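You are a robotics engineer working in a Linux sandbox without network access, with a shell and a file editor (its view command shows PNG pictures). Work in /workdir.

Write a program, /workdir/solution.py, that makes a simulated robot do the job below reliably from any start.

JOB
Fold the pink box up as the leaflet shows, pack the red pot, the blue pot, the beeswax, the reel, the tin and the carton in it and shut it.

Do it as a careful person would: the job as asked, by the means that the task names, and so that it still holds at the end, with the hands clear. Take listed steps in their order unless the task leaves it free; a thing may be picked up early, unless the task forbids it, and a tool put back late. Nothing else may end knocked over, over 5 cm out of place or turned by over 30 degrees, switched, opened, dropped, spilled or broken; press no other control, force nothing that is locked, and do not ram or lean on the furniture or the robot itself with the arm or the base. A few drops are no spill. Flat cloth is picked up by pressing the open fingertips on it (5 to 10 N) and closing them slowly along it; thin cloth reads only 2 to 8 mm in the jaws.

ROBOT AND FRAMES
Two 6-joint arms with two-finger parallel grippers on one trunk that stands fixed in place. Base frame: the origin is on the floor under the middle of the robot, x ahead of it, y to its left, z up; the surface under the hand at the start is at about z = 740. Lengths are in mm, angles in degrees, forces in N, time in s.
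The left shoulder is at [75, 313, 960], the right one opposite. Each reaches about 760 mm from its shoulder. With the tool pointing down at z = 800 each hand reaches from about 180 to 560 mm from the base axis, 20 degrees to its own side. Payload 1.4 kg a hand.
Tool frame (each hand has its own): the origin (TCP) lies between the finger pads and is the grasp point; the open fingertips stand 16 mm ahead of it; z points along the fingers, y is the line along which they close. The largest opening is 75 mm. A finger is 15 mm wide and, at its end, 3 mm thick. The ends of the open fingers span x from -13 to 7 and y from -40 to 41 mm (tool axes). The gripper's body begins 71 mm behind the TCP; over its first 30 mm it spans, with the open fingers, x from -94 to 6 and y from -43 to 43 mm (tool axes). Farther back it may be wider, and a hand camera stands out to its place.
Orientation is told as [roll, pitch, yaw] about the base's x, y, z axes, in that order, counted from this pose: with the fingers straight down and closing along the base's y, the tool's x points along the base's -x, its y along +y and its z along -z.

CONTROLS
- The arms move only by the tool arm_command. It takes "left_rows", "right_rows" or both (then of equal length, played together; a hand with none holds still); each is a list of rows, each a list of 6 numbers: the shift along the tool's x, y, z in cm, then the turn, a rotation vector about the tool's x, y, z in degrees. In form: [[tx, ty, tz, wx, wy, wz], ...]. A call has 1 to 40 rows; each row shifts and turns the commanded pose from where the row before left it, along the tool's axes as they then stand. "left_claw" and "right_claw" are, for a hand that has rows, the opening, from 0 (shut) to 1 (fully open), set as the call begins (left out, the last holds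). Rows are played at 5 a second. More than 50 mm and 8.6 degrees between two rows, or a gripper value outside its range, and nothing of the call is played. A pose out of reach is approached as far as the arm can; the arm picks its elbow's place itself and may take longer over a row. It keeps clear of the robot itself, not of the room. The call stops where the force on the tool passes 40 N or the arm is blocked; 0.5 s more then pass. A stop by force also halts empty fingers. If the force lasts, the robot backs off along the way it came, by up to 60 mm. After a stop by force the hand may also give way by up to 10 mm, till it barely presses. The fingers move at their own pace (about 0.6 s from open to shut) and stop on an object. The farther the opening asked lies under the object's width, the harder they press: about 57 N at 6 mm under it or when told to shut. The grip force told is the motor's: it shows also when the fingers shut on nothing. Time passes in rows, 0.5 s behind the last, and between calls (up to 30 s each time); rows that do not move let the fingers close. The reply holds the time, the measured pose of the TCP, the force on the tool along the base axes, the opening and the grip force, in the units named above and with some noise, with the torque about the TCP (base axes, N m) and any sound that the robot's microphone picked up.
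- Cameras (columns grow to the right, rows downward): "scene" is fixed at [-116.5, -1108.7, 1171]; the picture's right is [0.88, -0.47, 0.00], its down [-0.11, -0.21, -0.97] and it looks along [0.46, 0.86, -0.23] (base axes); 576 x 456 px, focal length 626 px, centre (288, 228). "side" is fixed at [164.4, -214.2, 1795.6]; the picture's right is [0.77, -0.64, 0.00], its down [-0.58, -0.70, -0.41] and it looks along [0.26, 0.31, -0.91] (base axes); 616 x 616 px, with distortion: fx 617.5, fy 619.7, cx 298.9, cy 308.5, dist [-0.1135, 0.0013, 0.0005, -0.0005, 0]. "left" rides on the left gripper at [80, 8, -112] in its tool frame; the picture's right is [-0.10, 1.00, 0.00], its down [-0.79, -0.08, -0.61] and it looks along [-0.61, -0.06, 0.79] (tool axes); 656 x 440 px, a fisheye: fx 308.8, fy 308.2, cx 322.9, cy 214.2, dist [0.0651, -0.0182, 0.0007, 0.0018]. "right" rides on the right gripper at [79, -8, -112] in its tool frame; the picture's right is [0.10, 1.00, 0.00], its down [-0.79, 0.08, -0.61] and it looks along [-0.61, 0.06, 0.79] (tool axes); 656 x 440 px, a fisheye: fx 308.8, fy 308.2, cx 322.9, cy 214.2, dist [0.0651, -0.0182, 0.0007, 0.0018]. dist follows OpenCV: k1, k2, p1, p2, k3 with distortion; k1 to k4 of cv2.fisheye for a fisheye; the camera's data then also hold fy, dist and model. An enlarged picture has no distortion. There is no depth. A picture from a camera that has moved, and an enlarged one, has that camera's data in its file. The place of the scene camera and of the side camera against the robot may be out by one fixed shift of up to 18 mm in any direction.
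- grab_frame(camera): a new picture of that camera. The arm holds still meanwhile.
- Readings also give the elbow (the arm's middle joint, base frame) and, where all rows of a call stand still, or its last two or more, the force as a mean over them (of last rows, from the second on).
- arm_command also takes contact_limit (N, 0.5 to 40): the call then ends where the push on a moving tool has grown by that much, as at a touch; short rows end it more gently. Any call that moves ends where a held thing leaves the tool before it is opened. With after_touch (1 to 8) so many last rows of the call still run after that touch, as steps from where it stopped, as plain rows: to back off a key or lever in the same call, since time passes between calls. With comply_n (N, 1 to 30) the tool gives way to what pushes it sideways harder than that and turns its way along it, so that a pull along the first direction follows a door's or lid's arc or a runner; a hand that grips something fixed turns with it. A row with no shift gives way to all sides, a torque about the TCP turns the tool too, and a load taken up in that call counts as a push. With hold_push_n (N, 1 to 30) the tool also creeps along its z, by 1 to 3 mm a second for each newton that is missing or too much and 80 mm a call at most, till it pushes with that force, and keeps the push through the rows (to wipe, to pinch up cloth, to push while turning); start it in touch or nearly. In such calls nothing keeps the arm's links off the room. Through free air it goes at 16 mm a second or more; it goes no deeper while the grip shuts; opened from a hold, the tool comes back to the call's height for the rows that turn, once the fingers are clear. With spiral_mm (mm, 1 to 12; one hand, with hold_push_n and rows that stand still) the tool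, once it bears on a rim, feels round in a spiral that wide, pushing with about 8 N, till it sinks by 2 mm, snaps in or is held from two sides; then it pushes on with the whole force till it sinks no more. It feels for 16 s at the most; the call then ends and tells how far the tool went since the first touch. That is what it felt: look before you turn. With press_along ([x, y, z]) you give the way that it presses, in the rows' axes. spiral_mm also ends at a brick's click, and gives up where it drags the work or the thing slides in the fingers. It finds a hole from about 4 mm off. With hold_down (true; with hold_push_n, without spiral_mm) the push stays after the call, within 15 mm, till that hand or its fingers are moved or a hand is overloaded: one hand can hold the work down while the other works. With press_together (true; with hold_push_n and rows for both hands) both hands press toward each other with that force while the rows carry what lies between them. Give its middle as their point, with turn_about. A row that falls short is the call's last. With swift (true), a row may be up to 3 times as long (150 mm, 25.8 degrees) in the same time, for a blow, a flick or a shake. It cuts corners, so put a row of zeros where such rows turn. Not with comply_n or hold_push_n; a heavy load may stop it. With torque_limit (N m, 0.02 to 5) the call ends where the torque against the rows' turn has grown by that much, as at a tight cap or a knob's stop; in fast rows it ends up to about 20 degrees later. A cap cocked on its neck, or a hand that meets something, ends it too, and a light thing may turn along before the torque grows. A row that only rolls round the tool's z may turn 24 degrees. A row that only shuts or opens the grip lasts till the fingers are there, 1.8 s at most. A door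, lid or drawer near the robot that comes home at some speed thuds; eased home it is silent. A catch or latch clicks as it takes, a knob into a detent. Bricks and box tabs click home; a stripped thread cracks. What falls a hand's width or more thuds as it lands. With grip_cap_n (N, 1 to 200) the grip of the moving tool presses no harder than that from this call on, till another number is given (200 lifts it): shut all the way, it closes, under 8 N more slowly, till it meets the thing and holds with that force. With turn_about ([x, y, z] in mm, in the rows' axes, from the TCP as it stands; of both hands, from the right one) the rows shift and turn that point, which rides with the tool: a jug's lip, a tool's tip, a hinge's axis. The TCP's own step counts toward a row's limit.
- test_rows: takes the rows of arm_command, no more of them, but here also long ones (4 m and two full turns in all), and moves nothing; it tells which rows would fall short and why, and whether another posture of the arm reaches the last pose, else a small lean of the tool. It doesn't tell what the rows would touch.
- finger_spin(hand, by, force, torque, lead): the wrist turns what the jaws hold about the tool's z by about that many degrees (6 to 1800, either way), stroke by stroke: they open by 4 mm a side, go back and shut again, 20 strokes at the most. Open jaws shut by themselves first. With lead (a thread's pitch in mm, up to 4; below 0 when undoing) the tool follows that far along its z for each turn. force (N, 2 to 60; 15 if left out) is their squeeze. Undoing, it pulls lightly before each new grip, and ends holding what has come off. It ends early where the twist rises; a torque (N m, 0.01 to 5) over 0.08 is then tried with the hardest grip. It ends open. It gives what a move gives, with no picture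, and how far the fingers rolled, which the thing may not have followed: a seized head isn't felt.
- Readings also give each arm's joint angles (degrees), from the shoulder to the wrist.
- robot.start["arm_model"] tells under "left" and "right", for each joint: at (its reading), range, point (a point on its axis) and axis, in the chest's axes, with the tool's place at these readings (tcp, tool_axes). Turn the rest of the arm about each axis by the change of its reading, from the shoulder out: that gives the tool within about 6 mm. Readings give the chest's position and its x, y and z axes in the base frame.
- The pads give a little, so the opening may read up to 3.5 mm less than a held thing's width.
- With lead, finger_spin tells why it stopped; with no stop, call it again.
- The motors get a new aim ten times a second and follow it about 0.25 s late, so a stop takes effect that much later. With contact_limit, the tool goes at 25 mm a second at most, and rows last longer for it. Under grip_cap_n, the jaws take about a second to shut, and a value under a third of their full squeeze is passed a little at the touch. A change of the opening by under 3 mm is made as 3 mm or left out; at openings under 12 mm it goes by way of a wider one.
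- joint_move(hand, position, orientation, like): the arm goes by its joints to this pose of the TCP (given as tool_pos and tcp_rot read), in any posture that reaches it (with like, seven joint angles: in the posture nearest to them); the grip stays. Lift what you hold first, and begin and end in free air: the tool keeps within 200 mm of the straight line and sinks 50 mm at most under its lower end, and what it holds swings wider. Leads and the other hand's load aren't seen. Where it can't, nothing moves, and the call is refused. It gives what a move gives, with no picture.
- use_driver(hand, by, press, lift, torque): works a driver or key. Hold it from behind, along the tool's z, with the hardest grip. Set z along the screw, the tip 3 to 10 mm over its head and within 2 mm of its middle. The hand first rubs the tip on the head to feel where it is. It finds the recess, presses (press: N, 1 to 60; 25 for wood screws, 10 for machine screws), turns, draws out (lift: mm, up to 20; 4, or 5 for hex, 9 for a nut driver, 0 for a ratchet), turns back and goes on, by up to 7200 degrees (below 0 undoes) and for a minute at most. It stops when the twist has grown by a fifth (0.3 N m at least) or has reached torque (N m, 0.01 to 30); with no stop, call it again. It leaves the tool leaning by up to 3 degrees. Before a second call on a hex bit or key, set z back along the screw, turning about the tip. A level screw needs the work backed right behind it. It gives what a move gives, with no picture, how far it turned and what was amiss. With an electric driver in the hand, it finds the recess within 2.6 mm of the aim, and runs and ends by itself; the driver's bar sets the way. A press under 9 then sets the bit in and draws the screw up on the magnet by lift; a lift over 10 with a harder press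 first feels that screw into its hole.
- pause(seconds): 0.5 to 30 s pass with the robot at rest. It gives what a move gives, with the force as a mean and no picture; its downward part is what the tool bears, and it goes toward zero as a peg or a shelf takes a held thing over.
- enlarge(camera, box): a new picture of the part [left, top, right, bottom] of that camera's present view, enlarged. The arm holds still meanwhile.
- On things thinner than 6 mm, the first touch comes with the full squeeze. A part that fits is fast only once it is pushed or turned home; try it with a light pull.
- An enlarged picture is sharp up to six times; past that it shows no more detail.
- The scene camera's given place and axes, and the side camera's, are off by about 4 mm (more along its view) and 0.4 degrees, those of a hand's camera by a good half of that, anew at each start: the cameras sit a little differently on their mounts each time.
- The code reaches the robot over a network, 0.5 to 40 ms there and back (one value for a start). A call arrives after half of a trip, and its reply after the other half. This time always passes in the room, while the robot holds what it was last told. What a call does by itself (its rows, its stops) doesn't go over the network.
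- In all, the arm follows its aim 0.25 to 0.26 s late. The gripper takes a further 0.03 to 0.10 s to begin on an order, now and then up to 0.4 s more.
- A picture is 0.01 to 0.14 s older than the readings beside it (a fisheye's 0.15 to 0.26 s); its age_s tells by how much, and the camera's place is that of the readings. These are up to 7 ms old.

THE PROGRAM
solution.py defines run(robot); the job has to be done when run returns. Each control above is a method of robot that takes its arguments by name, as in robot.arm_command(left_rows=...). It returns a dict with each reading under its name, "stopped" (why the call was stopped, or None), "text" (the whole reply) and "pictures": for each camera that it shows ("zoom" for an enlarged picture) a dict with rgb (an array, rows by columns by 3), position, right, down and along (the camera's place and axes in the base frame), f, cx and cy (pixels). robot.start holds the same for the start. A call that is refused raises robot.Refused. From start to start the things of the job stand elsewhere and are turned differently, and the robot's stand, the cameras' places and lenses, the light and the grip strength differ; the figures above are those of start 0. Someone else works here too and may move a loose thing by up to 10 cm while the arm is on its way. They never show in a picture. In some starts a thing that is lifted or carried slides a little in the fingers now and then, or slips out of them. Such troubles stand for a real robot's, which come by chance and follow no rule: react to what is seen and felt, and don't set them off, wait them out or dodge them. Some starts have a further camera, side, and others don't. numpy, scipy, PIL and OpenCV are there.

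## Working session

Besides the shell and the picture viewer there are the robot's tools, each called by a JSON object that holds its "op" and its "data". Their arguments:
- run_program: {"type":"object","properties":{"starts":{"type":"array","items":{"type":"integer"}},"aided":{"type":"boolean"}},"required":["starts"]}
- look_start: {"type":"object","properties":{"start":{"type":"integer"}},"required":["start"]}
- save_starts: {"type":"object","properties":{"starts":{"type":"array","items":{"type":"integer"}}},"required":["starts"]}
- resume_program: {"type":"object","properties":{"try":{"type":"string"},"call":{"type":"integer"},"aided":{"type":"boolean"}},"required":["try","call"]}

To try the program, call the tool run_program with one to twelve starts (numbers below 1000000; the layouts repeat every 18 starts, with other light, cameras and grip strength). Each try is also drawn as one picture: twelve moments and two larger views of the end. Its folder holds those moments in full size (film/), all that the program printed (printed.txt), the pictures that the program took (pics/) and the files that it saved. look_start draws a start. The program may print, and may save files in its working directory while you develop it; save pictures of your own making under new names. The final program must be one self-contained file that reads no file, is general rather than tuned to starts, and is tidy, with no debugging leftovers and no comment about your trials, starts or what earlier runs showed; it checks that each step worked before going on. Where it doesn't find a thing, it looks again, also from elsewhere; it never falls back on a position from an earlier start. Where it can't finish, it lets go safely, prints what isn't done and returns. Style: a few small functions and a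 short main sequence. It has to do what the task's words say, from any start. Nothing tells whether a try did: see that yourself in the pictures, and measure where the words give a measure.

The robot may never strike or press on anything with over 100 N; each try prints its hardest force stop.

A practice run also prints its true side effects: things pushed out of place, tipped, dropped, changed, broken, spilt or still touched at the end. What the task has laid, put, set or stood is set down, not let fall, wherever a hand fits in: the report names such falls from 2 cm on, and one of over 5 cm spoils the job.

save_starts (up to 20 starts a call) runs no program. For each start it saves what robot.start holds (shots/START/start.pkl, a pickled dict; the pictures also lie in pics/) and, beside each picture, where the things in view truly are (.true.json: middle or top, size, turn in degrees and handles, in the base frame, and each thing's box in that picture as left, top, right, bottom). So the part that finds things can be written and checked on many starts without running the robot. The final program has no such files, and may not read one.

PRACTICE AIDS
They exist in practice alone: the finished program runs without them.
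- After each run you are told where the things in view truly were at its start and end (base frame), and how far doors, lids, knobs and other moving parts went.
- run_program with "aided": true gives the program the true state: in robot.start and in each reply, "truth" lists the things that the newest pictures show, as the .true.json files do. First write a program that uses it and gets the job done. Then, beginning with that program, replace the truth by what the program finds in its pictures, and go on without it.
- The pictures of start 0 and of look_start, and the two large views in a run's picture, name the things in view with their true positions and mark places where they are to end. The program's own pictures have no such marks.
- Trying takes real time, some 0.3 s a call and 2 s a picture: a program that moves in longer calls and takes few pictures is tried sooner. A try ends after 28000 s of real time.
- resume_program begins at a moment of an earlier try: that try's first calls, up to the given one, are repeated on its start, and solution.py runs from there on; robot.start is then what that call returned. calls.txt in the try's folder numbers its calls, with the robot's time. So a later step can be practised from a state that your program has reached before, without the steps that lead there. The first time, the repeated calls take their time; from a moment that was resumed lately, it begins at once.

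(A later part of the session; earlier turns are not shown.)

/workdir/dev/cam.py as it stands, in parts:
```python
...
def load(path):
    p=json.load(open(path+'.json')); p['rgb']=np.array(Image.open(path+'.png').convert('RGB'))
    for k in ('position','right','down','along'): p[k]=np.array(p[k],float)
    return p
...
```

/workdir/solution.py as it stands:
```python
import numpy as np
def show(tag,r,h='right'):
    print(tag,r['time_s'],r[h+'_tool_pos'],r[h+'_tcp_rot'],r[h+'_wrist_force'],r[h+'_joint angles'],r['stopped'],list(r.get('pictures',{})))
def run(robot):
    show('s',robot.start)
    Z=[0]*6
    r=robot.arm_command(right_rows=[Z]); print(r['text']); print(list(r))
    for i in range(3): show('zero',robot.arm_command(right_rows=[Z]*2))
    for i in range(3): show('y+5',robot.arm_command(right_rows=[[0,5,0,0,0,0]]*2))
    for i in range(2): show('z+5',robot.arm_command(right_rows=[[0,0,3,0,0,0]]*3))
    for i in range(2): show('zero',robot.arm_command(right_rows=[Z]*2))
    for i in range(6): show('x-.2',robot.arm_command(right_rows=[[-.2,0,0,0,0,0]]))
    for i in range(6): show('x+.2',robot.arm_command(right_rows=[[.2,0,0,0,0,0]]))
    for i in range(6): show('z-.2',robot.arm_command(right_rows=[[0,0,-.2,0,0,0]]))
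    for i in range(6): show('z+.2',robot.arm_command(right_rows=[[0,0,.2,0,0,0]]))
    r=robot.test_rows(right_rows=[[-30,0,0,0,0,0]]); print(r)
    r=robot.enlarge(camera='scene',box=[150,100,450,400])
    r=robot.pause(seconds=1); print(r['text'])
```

```bash
cd /workdir; cat runs/004_start0/printed.txt; ls runs/004_start0/pics | head -20
```

```text
s 0.0 [276.7, -443.2, 1002.9] [-0.8, -0.1, -0.3] [0.9, -0.2, -0.1] [-28.4, 5.3, 0.0, 93.8, 80.4, 90.6, -28.2] None ['scene', 'right', 'left', 'side']
time_s: 0.8
left_tool_pos: [306.6, 550.3, 953.3]
left_tcp_rot: [1.0, -0.1, 0.2]
left_wrist_force: [-0.1, 0.9, 0.1]
left_mean force: [-0.13, 0.2, -0.1]
left_ft_torque: [0.01, -0.01, -0.01]
left_opening: 75.0
left_grip_force: 0.0
left_joint angles: [-40.5, 24.3, 0.0, 81.1, 73.9, 90.7, -40.2]
left_elbow: [157.9, 383.0, 1201.0]
right_tool_pos: [276.9, -443.2, 1002.9]
right_tcp_rot: [-0.8, -0.1, -0.2]
right_wrist_force: [0.0, -0.4, -0.3]
right_mean force: [0.35, 0.07, 0.25]
right_ft_torque: [0.0, 0.01, 0.0]
right_opening: 75.0
right_grip_force: 0.0
right_joint angles: [-28.4, 5.3, 0.0, 93.8, 80.4, 90.7, -28.2]
right_elbow: [98.8, -320.9, 1222.8]
right joints allow a turn about the tool's z of: [150.0, -90.0]
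chest position: [-0.0, -0.0, 960.0]
chest axes: [[1.0, 0.0, 0.0], [0.0, 1.0, 0.0], [0.0, 0.0, 1.0]]
['stopped', 'text', 'time_s', 'left_tool_pos', 'left_tcp_rot', 'left_wrist_force', 'left_mean force', 'left_ft_torque', 'left_opening', 'left_grip_force', 'left_joint angles', 'left_elbow', 'right_tool_pos', 'right_tcp_rot', 'right_wrist_force', 'right_mean force', 'right_ft_torque', 'right_opening', 'right_grip_force', 'right_joint angles', 'right_elbow', "right joints allow a turn about the tool's z of", 'chest position', 'chest axes', 'pictures']
zero 1.7 [276.9, -443.2, 1002.9] [-0.8, -0.1, -0.2] [-0.2, -0.3, 0.0] [-28.4, 5.3, 0.0, 93.8, 80.4, 90.7, -28.2] None []
zero 2.6 [276.9, -443.2, 1002.9] [-0.8, -0.1, -0.2] [0.6, -0.3, -0.5] [-28.4, 5.3, 0.0, 93.8, 80.4, 90.7, -28.2] None []
zero 3.5 [276.9, -443.2, 1002.9] [-0.8, -0.1, -0.2] [0.3, 0.0, 0.0] [-28.4, 5.3, 0.0, 93.8, 80.4, 90.7, -28.2] None []
y+5 4.4 [279.9, -344.2, 999.7] [-0.5, 0.0, -0.2] [2.3, -0.7, 1.2] [-9.2, -1.0, 0.0, 101.1, 79.8, 90.5, -9.0] None []
y+5 5.3 [274.8, -245.6, 999.2] [-0.3, -0.1, -0.2] [-2.2, -0.8, -1.9] [12.0, -1.6, 0.0, 101.7, 79.8, 90.3, 12.2] None []
y+5 6.3 [277.5, -143.6, 999.3] [-0.2, -0.1, -0.1] [-2.8, -1.5, -2.6] [31.0, 7.2, 0.0, 92.5, 80.3, 90.2, 31.1] None []
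z+5 7.4 [279.3, -142.0, 914.9] [0.0, -0.4, -0.2] [0.2, 0.0, 1.2] [31.1, 9.1, 0.0, 109.6, 60.9, 90.2, 31.3] None []
z+5 8.5 [279.0, -141.6, 823.5] [0.0, -0.5, -0.3] [-0.4, 0.0, 1.1] [31.1, 17.7, 0.0, 121.8, 40.0, 90.3, 31.4] None []
zero 9.4 [279.1, -141.8, 823.4] [0.0, -0.5, -0.3] [0.6, 0.7, 1.4] [31.1, 17.7, 0.0, 121.8, 40.0, 90.3, 31.4] None []
zero 10.3 [279.0, -141.9, 823.4] [0.0, -0.5, -0.3] [0.4, 0.0, 0.5] [31.1, 17.7, 0.0, 121.9, 40.0, 90.3, 31.4] None []
x-.2 11.0 [278.4, -143.1, 821.7] [-0.2, -0.1, -0.3] [-1.2, -0.7, 1.3] [31.0, 18.1, 0.0, 121.8, 40.0, 90.3, 31.4] None []
x-.2 11.7 [278.4, -144.1, 820.7] [-0.3, 0.1, -0.4] [-2.2, -0.7, 0.3] [30.8, 18.3, 0.0, 121.8, 40.1, 90.3, 31.2] None []
x-.2 12.4 [281.6, -144.0, 819.8] [-0.4, 0.1, -0.4] [-1.8, 0.2, 0.0] [30.5, 19.0, 0.0, 121.2, 40.1, 90.3, 31.0] None []
x-.2 13.2 [283.7, -144.0, 819.4] [-0.3, 0.0, -0.4] [-1.6, -1.2, -0.4] [30.3, 19.3, 0.0, 120.8, 40.1, 90.3, 30.8] None []
x-.2 13.9 [285.5, -144.6, 819.7] [-0.3, -0.1, -0.4] [-3.2, -0.7, 0.6] [30.1, 19.5, 0.0, 120.5, 40.1, 90.3, 30.5] None []
x-.2 14.6 [288.3, -144.0, 819.4] [-0.3, -0.1, -0.5] [-2.1, -0.5, 0.0] [29.9, 19.9, 0.0, 120.0, 40.2, 90.3, 30.4] None []
x+.2 15.3 [288.2, -143.6, 819.4] [-0.2, -0.2, -0.4] [-1.2, -0.7, 0.6] [30.0, 19.9, 0.0, 120.0, 40.1, 90.3, 30.4] None []
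x+.2 16.0 [287.8, -143.4, 819.4] [-0.2, -0.2, -0.3] [0.0, 1.2, 0.7] [30.1, 19.8, 0.0, 120.0, 40.1, 90.3, 30.4] None []
x+.2 16.7 [287.5, -143.2, 819.5] [-0.2, -0.2, -0.3] [0.8, 1.5, 0.6] [30.1, 19.8, 0.0, 120.0, 40.1, 90.3, 30.4] None []
x+.2 17.4 [284.8, -144.1, 818.3] [-0.4, 0.2, -0.2] [1.6, 1.0, 0.5] [30.2, 19.8, 0.0, 120.5, 40.1, 90.3, 30.4] None []
x+.2 18.1 [282.1, -145.2, 817.5] [-0.6, 0.5, -0.2] [1.7, 0.5, -0.2] [30.4, 19.7, 0.0, 120.9, 40.1, 90.3, 30.5] None []
x+.2 18.9 [279.1, -145.7, 816.9] [-0.7, 0.6, -0.1] [2.0, 0.5, -0.8] [30.6, 19.4, 0.0, 121.5, 40.0, 90.3, 30.7] None []
z-.2 19.6 [279.6, -145.3, 818.5] [-0.6, 0.4, -0.1] [-0.2, -0.7, -0.6] [30.6, 19.1, 0.0, 121.5, 40.1, 90.3, 30.7] None []
z-.2 20.3 [279.3, -145.7, 819.5] [-0.6, 0.4, -0.1] [0.9, 0.3, -1.5] [30.6, 18.8, 0.0, 121.5, 40.3, 90.3, 30.7] None []
z-.2 21.0 [278.5, -146.0, 821.2] [-0.6, 0.4, -0.1] [1.1, -0.2, -1.3] [30.6, 18.5, 0.0, 121.5, 40.7, 90.3, 30.7] None []
z-.2 21.7 [276.8, -146.3, 823.0] [-0.7, 0.7, -0.1] [0.0, -0.6, -1.6] [30.7, 18.2, 0.0, 121.5, 41.3, 90.3, 30.8] None []
z-.2 22.4 [275.8, -146.5, 825.1] [-0.8, 0.7, -0.1] [0.0, -0.4, -0.2] [30.7, 17.8, 0.0, 121.5, 41.7, 90.3, 30.8] None []
z-.2 23.1 [275.5, -146.8, 826.5] [-0.9, 0.8, -0.1] [-0.3, -0.7, -1.7] [30.7, 17.7, 0.0, 121.3, 42.2, 90.3, 30.8] None []
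z+.2 23.9 [275.8, -146.6, 826.4] [-0.8, 0.8, -0.1] [-0.7, -1.3, -1.1] [30.7, 17.7, 0.0, 121.3, 42.1, 90.3, 30.8] None []
z+.2 24.6 [276.1, -146.5, 826.2] [-0.8, 0.7, -0.1] [-0.7, -1.3, 0.3] [30.7, 17.7, 0.0, 121.3, 42.0, 90.3, 30.8] None []
z+.2 25.3 [277.4, -145.5, 825.8] [-0.6, 0.4, -0.1] [1.1, 0.2, -0.5] [30.7, 17.7, 0.0, 121.3, 41.6, 90.3, 30.8] None []
z+.2 26.0 [279.1, -144.4, 825.4] [-0.3, -0.1, -0.1] [0.2, 0.7, 1.3] [30.7, 17.7, 0.0, 121.3, 41.0, 90.3, 30.8] None []
z+.2 26.7 [280.5, -143.8, 824.0] [-0.1, -0.4, -0.1] [0.2, 1.1, 1.6] [30.7, 17.8, 0.0, 121.5, 40.4, 90.3, 30.8] None []
z+.2 27.4 [280.3, -144.3, 823.0] [-0.2, -0.3, -0.2] [-1.9, -1.1, 1.4] [30.7, 17.9, 0.0, 121.7, 40.2, 90.3, 30.8] None []
{'stopped': None, 'text': 'right hand would fall short: row 1 (row 1: joint 4 at its end (1 is at the shoulder); short by 59.0 mm and 0.0 degrees; no clear posture reaches the last pose from here; it does with the tool turned by [21.0, -21.0, 0.0] degrees about the base axes)', 'right hand would fall short': 'row 1 (row 1: joint 4 at its end (1 is at the shoulder); short by 59.0 mm and 0.0 degrees; no clear posture reaches the last pose from here; it does with the tool turned by [21.0, -21.0, 0.0] degrees about the base axes)', 'pictures': {}}
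time_s: 28.9
left_tool_pos: [306.7, 550.3, 953.3]
left_tcp_rot: [1.0, -0.1, 0.2]
left_wrist_force: [-0.7, -0.5, 0.0]
left_mean force: [0.07, -0.25, -0.11]
left_ft_torque: [0.0, 0.01, 0.0]
left_opening: 75.0
left_grip_force: 0.2
left_joint angles: [-40.5, 24.3, 0.0, 81.1, 73.9, 90.7, -40.2]
left_elbow: [157.9, 383.0, 1201.0]
right_tool_pos: [279.9, -144.2, 822.6]
right_tcp_rot: [-0.2, -0.2, -0.1]
right_wrist_force: [0.4, 0.5, 0.4]
right_mean force: [-0.55, -0.44, 0.78]
right_ft_torque: [0.04, 0.02, -0.01]
right_opening: 75.0
right_grip_force: 0.0
right_joint angles: [30.7, 18.0, 0.0, 121.7, 40.2, 90.3, 30.8]
right_elbow: [146.9, -248.0, 1211.1]
chest position: [-0.0, -0.0, 960.0]
chest axes: [[1.0, 0.0, 0.0], [0.0, 1.0, 0.0], [0.0, 0.0, 1.0]]
000_left.json
000_left.png
000_right.json
000_right.png
000_scene.json
000_scene.png
000_side.json
000_side.png
041_zoom.json
041_zoom.png
```

```bash
cd /workdir; cat > dev/base.py <<'E'
import pickle
import numpy as np
import cv2
from scipy.spatial.transform import Rotation as Rot

HANDS = ('left', 'right')
DOWN = np.diag([-1.0, 1.0, -1.0])
TABLE = 740.0


def rotv(v):
    return Rot.from_rotvec(np.radians(v)).as_matrix()


def vec(R):
    return np.degrees(Rot.from_matrix(R).as_rotvec())


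def pose(p, R=np.eye(3)):
    T = np.eye(4)
    T[:3, :3], T[:3, 3] = R, p
    return T


def inv(T):
    return pose(-T[:3, :3].T @ T[:3, 3], T[:3, :3].T)


def apply(T, X):
    return np.asarray(X, float) @ T[:3, :3].T + T[:3, 3]


def rpy(r, p, y):
    return Rot.from_euler('xyz', [r, p, y], degrees=True).as_matrix() @ DOWN


def blend(A, B, t):
    return pose(A[:3, 3] + t * (B[:3, 3] - A[:3, 3]), A[:3, :3] @ rotv(t * vec(A[:3, :3].T @ B[:3, :3])))


def gap(A, B):
    return np.linalg.norm(A[:3, 3] - B[:3, 3]), np.linalg.norm(vec(A[:3, :3].T @ B[:3, :3]))


def read_pose(r, h):
    return pose(r[h + '_tool_pos'], rpy(*r[h + '_tcp_rot']))


class Chain:
    def __init__(self, m, chest):
        k = [0, 1, 3, 4, 5, 6]
        self.q0 = np.array(m['at'])[k]
        self.lo, self.hi = np.array(m['range'])[k].T
        self.pt = np.array(m['point'])[k] + chest
        ax = np.array(m['axis'])[k]
        self.ax = ax / np.linalg.norm(ax, axis=1)[:, None]
        self.T0 = pose(np.array(m['tcp']) + chest, Rot.from_matrix(np.array(m['tool_axes']).T).as_matrix())

    def fk(self, q):
        T, pts, axs = np.eye(4), [], []
        for p, a, d in zip(self.pt, self.ax, q - self.q0):
            pts.append(apply(T, p))
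            axs.append(T[:3, :3] @ a)
            R = cv2.Rodrigues(a * np.radians(d))[0]
            T = T @ pose(p - R @ p, R)
        T, pts, axs = T @ self.T0, np.array(pts), np.array(axs)
        return T, np.vstack([np.cross(axs, T[:3, 3] - pts).T, axs.T]), pts

    def ik(self, T, q, margin=2.0):
        q = np.array(q, float)
        for _ in range(40):
            F, J, _ = self.fk(q)
            e = np.r_[T[:3, 3] - F[:3, 3], 200 * cv2.Rodrigues(T[:3, :3] @ F[:3, :3].T)[0].ravel()]
            if np.linalg.norm(e) < 0.2:
                break
            J[3:] *= 200
            d = np.degrees(J.T @ np.linalg.solve(J @ J.T + 30 * np.eye(6), e))
            q = np.clip(q + d / max(1, np.abs(d).max() / 25), self.lo + margin, self.hi - margin)
        return q, np.linalg.norm(e)
E
cat > dev/bot0.py <<'E'

class Bot:
    def __init__(self, robot):
        self.robot, self.r = robot, robot.start
        self.cmd = {h: read_pose(self.r, h) for h in HANDS}
        self.log = []

    def go(self, step=40, turn=8, hold=0, **kw):
        paths = {h: kw.pop(h) for h in HANDS if h in kw}
        paths = {h: [p] if isinstance(p, np.ndarray) else list(p) for h, p in paths.items()}
        n = max(map(len, paths.values()))
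        seq = {h: [self.cmd[h]] for h in paths}
        for i in range(n):
            ends = {h: (seq[h][-1], p[min(i, len(p) - 1)]) for h, p in paths.items()}
            k = int(max(1, *[np.ceil(max(d / step, a / turn)) for d, a in (gap(*e) for e in ends.values())]))
            for h, (A, B) in ends.items():
                seq[h] += [blend(A, B, (j + 1) / k) for j in range(k)]
        rows = {}
        for h, s in seq.items():
            D = [inv(A) @ B for A, B in zip(s, s[1:])]
            rows[h] = [[float(x) for x in np.r_[d[:3, 3] / 10, vec(d[:3, :3])]] for d in D] + [[0.0] * 6] * hold
        total = len(next(iter(rows.values())))
        for i in range(0, total, 40):
            self.r = self.robot.arm_command(**{h + '_rows': v[i:i + 40] for h, v in rows.items()}, **kw)
            if self.r['stopped']:
                for h in paths:
                    self.cmd[h] = read_pose(self.r, h)
                return self.r
        for h in paths:
            self.cmd[h] = seq[h][-1]
        return self.r
E
cat > dev/e1.py <<'E'

def run(robot):
    b = Bot(robot)
    box = [t for t in robot.start['truth'] if t['name'] == 'pink box'][0]
    c = np.array(box['centre'])
    ch = {h: Chain(robot.start['arm_model'][h], np.array(robot.start['chest position'])) for h in HANDS}
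    rng = np.random.default_rng(1)
    out = []
    for h, s in (('right', -1), ('left', 1)):
        o = 'left' if h == 'right' else 'right'
        b.go(**{o: pose([260, -s * 430, 960], DOWN)})
        b.go(**{h: pose([330, s * 100, 900], DOWN)})
        n = 0
        while n < 24:
            p = np.r_[c[:2] + rng.uniform([-100, -100], [80, 100]), rng.uniform(775, 900)]
            T = pose(p, rotv([rng.uniform(-25, 25), rng.uniform(-25, 25), 0]) @ rpy(0, 0, rng.uniform(-70, 70) - s * 40))
            q, e = ch[h].ik(T, np.array(b.r[h + '_joint angles'])[[0, 1, 3, 4, 5, 6]], 5)
            if e > 1: continue
            r = b.go(**{h: T}, hold=1, **{h + '_claw': [1, 0][n % 2]})
            pic = robot.grab_frame(camera=h)['pictures'][h]
            out.append((h, T, {k: v for k, v in r.items() if k != 'pictures'}, pic))
            n += 1
    pickle.dump((robot.start, out), open('cal.pkl', 'wb'))
E
cat dev/base.py dev/bot0.py dev/e1.py > solution.py
```

```text
(no output)
```

{"op": "run_program", "data": {"starts": [0,5], "aided": true}}

```text
start 0: the program ran to its end; ended at 110 s after 100 calls; force stops 0; side effects: none; picture: runs/005_start0/film.png
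truly, at the start (base frame, mm): pink box middle [386.0, -24.0, 741.0], turned 5.0 degrees; red pot middle [537.0, 235.0, 751.0], turned -177.0 degrees; pink box inside top [386.0, -22.0, 743.0], turned 5.0 degrees; blue pot middle [512.0, 352.0, 751.0], turned 20.0 degrees; beeswax middle [591.0, -194.0, 749.0], turned 19.0 degrees; reel middle [608.0, 58.0, 750.0], turned 126.0 degrees; tin middle [535.0, 51.0, 749.0], turned -180.0 degrees; carton middle [607.0, -77.0, 750.0], turned 64.0 degrees; purple t-shirt middle [447.0, 669.0, 765.0], its own corners (two of the hem, then the upper outer ends) [[380.0, 667.0, 742.0], [446.0, 644.0, 767.0], [424.0, 749.0, 741.0], [426.0, 591.0, 741.0]], the middle of its top edge [517.0, 741.0, 741.0], 20% lying open; teal peg bar middle [436.0, -528.0, 753.0], turned -87.0 degrees; pink peg bar middle [486.0, -532.0, 753.0], turned 88.0 degrees; pink box lid flap middle [360.0, 277.0, 741.0], turned to 0.0 degrees (shut 90.0, open 0.0); pink peg bar middle [536.0, -528.0, 753.0], turned -89.0 degrees; pink box inner wall middle [400.0, -183.0, 741.0], turned to 0.0 degrees (shut 90.0, open 0.0); pink box left front ear middle [295.0, -139.0, 741.0], turned to -0.0 degrees (shut 90.0, open 0.0); pink box wall top middle [398.0, -156.0, 741.0], turned to -0.0 degrees (shut 90.0, open 0.0)
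truly, at the end (base frame, mm): pink box middle [389.0, -18.0, 742.0], turned 5.0 degrees; red pot middle [537.0, 235.0, 751.0], turned -177.0 degrees; pink box inside top [389.0, -16.0, 743.0], turned 5.0 degrees; blue pot middle [512.0, 352.0, 751.0], turned 20.0 degrees; beeswax middle [591.0, -194.0, 749.0], turned 19.0 degrees; reel middle [608.0, 58.0, 750.0], turned 126.0 degrees; tin middle [535.0, 51.0, 749.0], turned -180.0 degrees; carton middle [607.0, -77.0, 750.0], turned 64.0 degrees; pink box right front ear middle [498.0, -116.0, 742.0], turned to -0.0 degrees (shut 90.0, open 0.0); pink box back wall middle [379.0, 87.0, 742.0], turned to 0.0 degrees (shut 90.0, open 0.0); pink box right side middle [489.0, -9.0, 742.0], turned to 0.1 degrees (shut 90.0, open 0.0); pink box right back ear middle [479.0, 96.0, 742.0], turned to 0.1 degrees (shut 90.0, open 0.0); pink box wall top middle [401.0, -151.0, 742.0], turned to 0.0 degrees (shut 90.0, open 0.0); pink box front wall middle [398.0, -123.0, 742.0], turned to -0.0 degrees (shut 90.0, open 0.0); pink box inner wall middle [403.0, -178.0, 742.0], turned to 0.0 degrees (shut 90.0, open 0.0); pink box lid middle [370.0, 187.0, 742.0], turned to -0.1 degrees (shut 90.0, open 0.0)
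truly, parts that move: pink box lid flap turns from 90 (shut) to 0 (open) degrees: 0 at the start, 0 to 0 on the way, 0 at the end; pink box inner wall turns from 90 (shut) to 0 (open) degrees: 0 at the start, 0 to 0 on the way, 0 at the end; pink box left front ear turns from 90 (shut) to 0 (open) degrees: -0 at the start, -0 to -0 on the way, -0 at the end; pink box wall top turns from 90 (shut) to 0 (open) degrees: -0 at the start, -0 to -0 on the way, 0 at the end; pink box left lid wing turns from 90 (shut) to 0 (open) degrees: 0 at the start, 0 to 0 on the way, -0 at the end; pink box lid turns from 90 (shut) to 0 (open) degrees: 0 at the start, -0.1 to 0 on the way, -0.1 at the end; pink box right lid wing turns from 90 (shut) to 0 (open) degrees: 0 at the start, 0 to 0 on the way, 0 at the end; pink box front wall turns from 90 (shut) to 0 (open) degrees: -0 at the start, -0 to -0 on the way, -0 at the end

start 5: the program ran to its end; ended at 115 s after 100 calls; force stops 0; side effects: none; picture: runs/005_start5/film.png
truly, at the start (base frame, mm): pink box middle [372.0, 26.0, 741.0], turned -12.0 degrees; red pot middle [597.0, 183.0, 751.0], turned -40.0 degrees; pink box inside top [372.0, 28.0, 743.0], turned -12.0 degrees; blue pot middle [603.0, 39.0, 751.0], turned 51.0 degrees; beeswax middle [510.0, -207.0, 749.0], turned 157.0 degrees; reel middle [564.0, 111.0, 750.0], turned 7.0 degrees; tin middle [611.0, -105.0, 749.0], turned -166.0 degrees; carton middle [537.0, -111.0, 750.0], turned -169.0 degrees; purple t-shirt middle [397.0, 669.0, 765.0], its own corners (two of the hem, then the upper outer ends) [[330.0, 667.0, 742.0], [396.0, 644.0, 767.0], [374.0, 749.0, 741.0], [376.0, 591.0, 741.0]], the middle of its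 top edge [467.0, 741.0, 741.0], 20% lying open; teal peg bar middle [386.0, -528.0, 753.0], turned -87.0 degrees; pink box lid flap middle [433.0, 322.0, 741.0], turned to 0.0 degrees (shut 90.0, open 0.0); pink peg bar middle [436.0, -532.0, 753.0], turned 88.0 degrees; pink box left lid wing middle [326.0, 250.0, 741.0], turned to 0.0 degrees (shut 90.0, open 0.0); pink peg bar middle [486.0, -528.0, 753.0], turned -89.0 degrees; pink box lid middle [414.0, 228.0, 741.0], turned to 0.0 degrees (shut 90.0, open 0.0); yellow peg bar middle [536.0, -532.0, 753.0], turned -87.0 degrees
truly, at the end (base frame, mm): pink box middle [372.0, 26.0, 741.0], turned -12.0 degrees; red pot middle [597.0, 183.0, 751.0], turned -40.0 degrees; pink box inside top [372.0, 28.0, 743.0], turned -12.0 degrees; blue pot middle [603.0, 39.0, 751.0], turned 51.0 degrees; beeswax middle [510.0, -207.0, 749.0], turned 157.0 degrees; reel middle [564.0, 111.0, 750.0], turned 7.0 degrees; tin middle [611.0, -105.0, 749.0], turned -166.0 degrees; carton middle [537.0, -111.0, 750.0], turned -169.0 degrees; pink box back wall middle [393.0, 130.0, 741.0], turned to -0.0 degrees (shut 90.0, open 0.0); pink box left back ear middle [295.0, 150.0, 741.0], turned to 0.0 degrees (shut 90.0, open 0.0); pink box left side middle [273.0, 47.0, 741.0], turned to -0.0 degrees (shut 90.0, open 0.0); pink box right back ear middle [492.0, 109.0, 741.0], turned to 0.0 degrees (shut 90.0, open 0.0); pink box right side middle [470.0, 6.0, 741.0], turned to -0.0 degrees (shut 90.0, open 0.0); pink box lid middle [414.0, 228.0, 741.0], turned to 0.0 degrees (shut 90.0, open 0.0); pink box left lid wing middle [326.0, 250.0, 741.0], turned to 0.0 degrees (shut 90.0, open 0.0); pink box front wall middle [350.0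, -77.0, 741.0], turned to -0.0 degrees (shut 90.0, open 0.0)
truly, parts that move: pink box lid flap turns from 90 (shut) to 0 (open) degrees: 0 at the start, 0 to 0 on the way, 0 at the end; pink box left lid wing turns from 90 (shut) to 0 (open) degrees: 0 at the start, 0 to 0 on the way, 0 at the end; pink box lid turns from 90 (shut) to 0 (open) degrees: 0 at the start, 0 to 0 on the way, 0 at the end; pink box left back ear turns from 90 (shut) to 0 (open) degrees: 0 at the start, 0 to 0 on the way, 0 at the end; pink box wall top turns from 90 (shut) to 0 (open) degrees: -0 at the start, -0 to -0 on the way, -0 at the end; pink box inner wall turns from 90 (shut) to 0 (open) degrees: 0 at the start, 0 to 0 on the way, 0 at the end; pink box front wall turns from 90 (shut) to 0 (open) degrees: -0 at the start, -0 to -0 on the way, -0 at the end; pink box left front ear turns from 90 (shut) to 0 (open) degrees: -0 at the start, -0 to -0 on the way, -0 at the end
```

```bash
cd /workdir; ls runs; ls runs/005*
```

```text
002_start1
003_start3
004_start0
005_start0
005_start5
runs/005_start0:
cal.pkl
calls.txt
film
film.png
pics
printed.txt
solution.py

runs/005_start5:
cal.pkl
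calls.txt
film
film.png
pics
printed.txt
solution.py
```

```bash
cd /workdir; python3 -c "
import pickle,numpy as np
from PIL import Image
st,out=pickle.load(open('runs/005_start5/cal.pkl','rb'))
W=Image.new('RGB',(656*3,440*2))
for i,k in enumerate([0,1,3,24,25,27]):
    W.paste(Image.fromarray(out[k][3]['rgb']),(656*(i%3),440*(i//3))); print(out[k][2][out[k][0]+'_tool_pos'],out[k][2][out[k][0]+'_tcp_rot'])
W.save('pics/m1.png')
print([t for t in out[0][2]['truth']])
"
```

```text
[365.5, 110.1, 796.2] [15.2, -18.8, 26.0]
[330.0, 84.4, 816.8] [-9.7, -15.5, 28.2]
[364.2, -53.8, 848.8] [4.1, -13.4, 97.4]
[294.8, -2.6, 790.1] [12.7, 0.5, -72.4]
[347.8, 63.9, 792.2] [24.3, -1.4, -98.7]
[297.5, 3.9, 821.1] [1.9, 19.0, -98.5]
[{'name': 'pink box', 'centre': [372.0, 26.0, 741.0], 'size': [153.0, 163.0, 3.0], 'yaw': -12.0, 'tilt': 0, 'foot_top_z': [740.0, 743.0]}, {'name': 'red pot', 'centre': [597.0, 183.0, 751.0], 'size': [38.0, 38.0, 22.0], 'yaw': -40.0, 'tilt': 0, 'foot_top_z': [740.0, 762.0]}, {'name': 'pink box inside', 'top': [372.0, 28.0, 743.0], 'size': [126.0, 126.0], 'yaw': -12.0}, {'name': 'blue pot', 'centre': [603.0, 39.0, 751.0], 'size': [38.0, 38.0, 22.0], 'yaw': 51.0, 'tilt': 0, 'foot_top_z': [740.0, 762.0]}, {'name': 'beeswax', 'centre': [510.0, -207.0, 749.0], 'size': [35.0, 40.0, 18.0], 'yaw': 157.0, 'tilt': 0, 'foot_top_z': [740.0, 758.0]}, {'name': 'reel', 'centre': [564.0, 111.0, 750.0], 'size': [46.0, 46.0, 20.0], 'yaw': 7.0, 'tilt': 0, 'foot_top_z': [740.0, 760.0]}, {'name': 'tin', 'centre': [611.0, -105.0, 749.0], 'size': [35.0, 35.0, 19.0], 'yaw': -166.0, 'tilt': 0, 'foot_top_z': [740.0, 759.0]}, {'name': 'carton', 'centre': [537.0, -111.0, 750.0], 'size': [50.0, 34.0, 21.0], 'yaw': -169.0, 'tilt': 0, 'foot_top_z': [740.0, 761.0]}, {'name': 'pink box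 back wall', 'centre': [393.0, 130.0, 741.0], 'moves': 'turns', 'axis': [0.98, -0.2, 0.0], 'pivot': [388.0, 106.0, 741.0], 'now': -0.0, 'shut_open': [90.0, 0.0]}, {'name': 'pink box left back ear', 'centre': [295.0, 150.0, 741.0], 'handles': [[308.0, 168.0, 741.0]], 'moves': 'turns', 'axis': [0.98, -0.2, 0.0], 'pivot': [289.0, 124.0, 741.0], 'now': 0.0, 'shut_open': [90.0, 0.0]}, {'name': 'pink box left side', 'centre': [273.0, 47.0, 741.0], 'moves': 'turns', 'axis': [0.2, 0.98, 0.0], 'pivot': [297.0, 42.0, 741.0], 'now': -0.0, 'shut_open': [90.0, 0.0]}, {'name': 'pink box right back ear', 'centre': [492.0, 109.0, 741.0], 'handles': [[492.0, 130.0, 741.0]], 'moves': 'turns', 'axis': [0.98, -0.2, 0.0], 'pivot': [487.0, 82.0, 741.0], 'now': 0.0, 'shut_open': [90.0, 0.0]}, {'name': 'pink box lid', 'centre': [414.0, 228.0, 741.0], 'moves': 'turns', 'axis': [0.98, -0.2, 0.0], 'pivot': [398.0, 153.0, 741.0], 'now': 0.0, 'shut_open': [90.0, 0.0]}, {'name': 'pink box right side', 'centre': [470.0, 6.0, 741.0], 'moves': 'turns', 'axis': [-0.2, -0.98, 0.0], 'pivot': [447.0, 11.0, 741.0], 'now': -0.0, 'shut_open': [90.0, 0.0]}, {'name': 'pink box left lid wing', 'centre': [326.0, 250.0, 741.0], 'handles': [[315.0, 263.0, 741.0]], 'moves': 'turns', 'axis': [0.2, 0.98, 0.0], 'pivot': [343.0, 243.0, 741.0], 'now': 0.0, 'shut_open': [90.0, 0.0]}, {'name': 'pink box right lid wing', 'centre': [503.0, 213.0, 741.0], 'handles': [[519.0, 221.0, 741.0]], 'moves': 'turns', 'axis': [-0.2, -0.98, 0.0], 'pivot': [484.0, 214.0, 741.0], 'now': 0.0, 'shut_open': [90.0, 0.0]}]
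```

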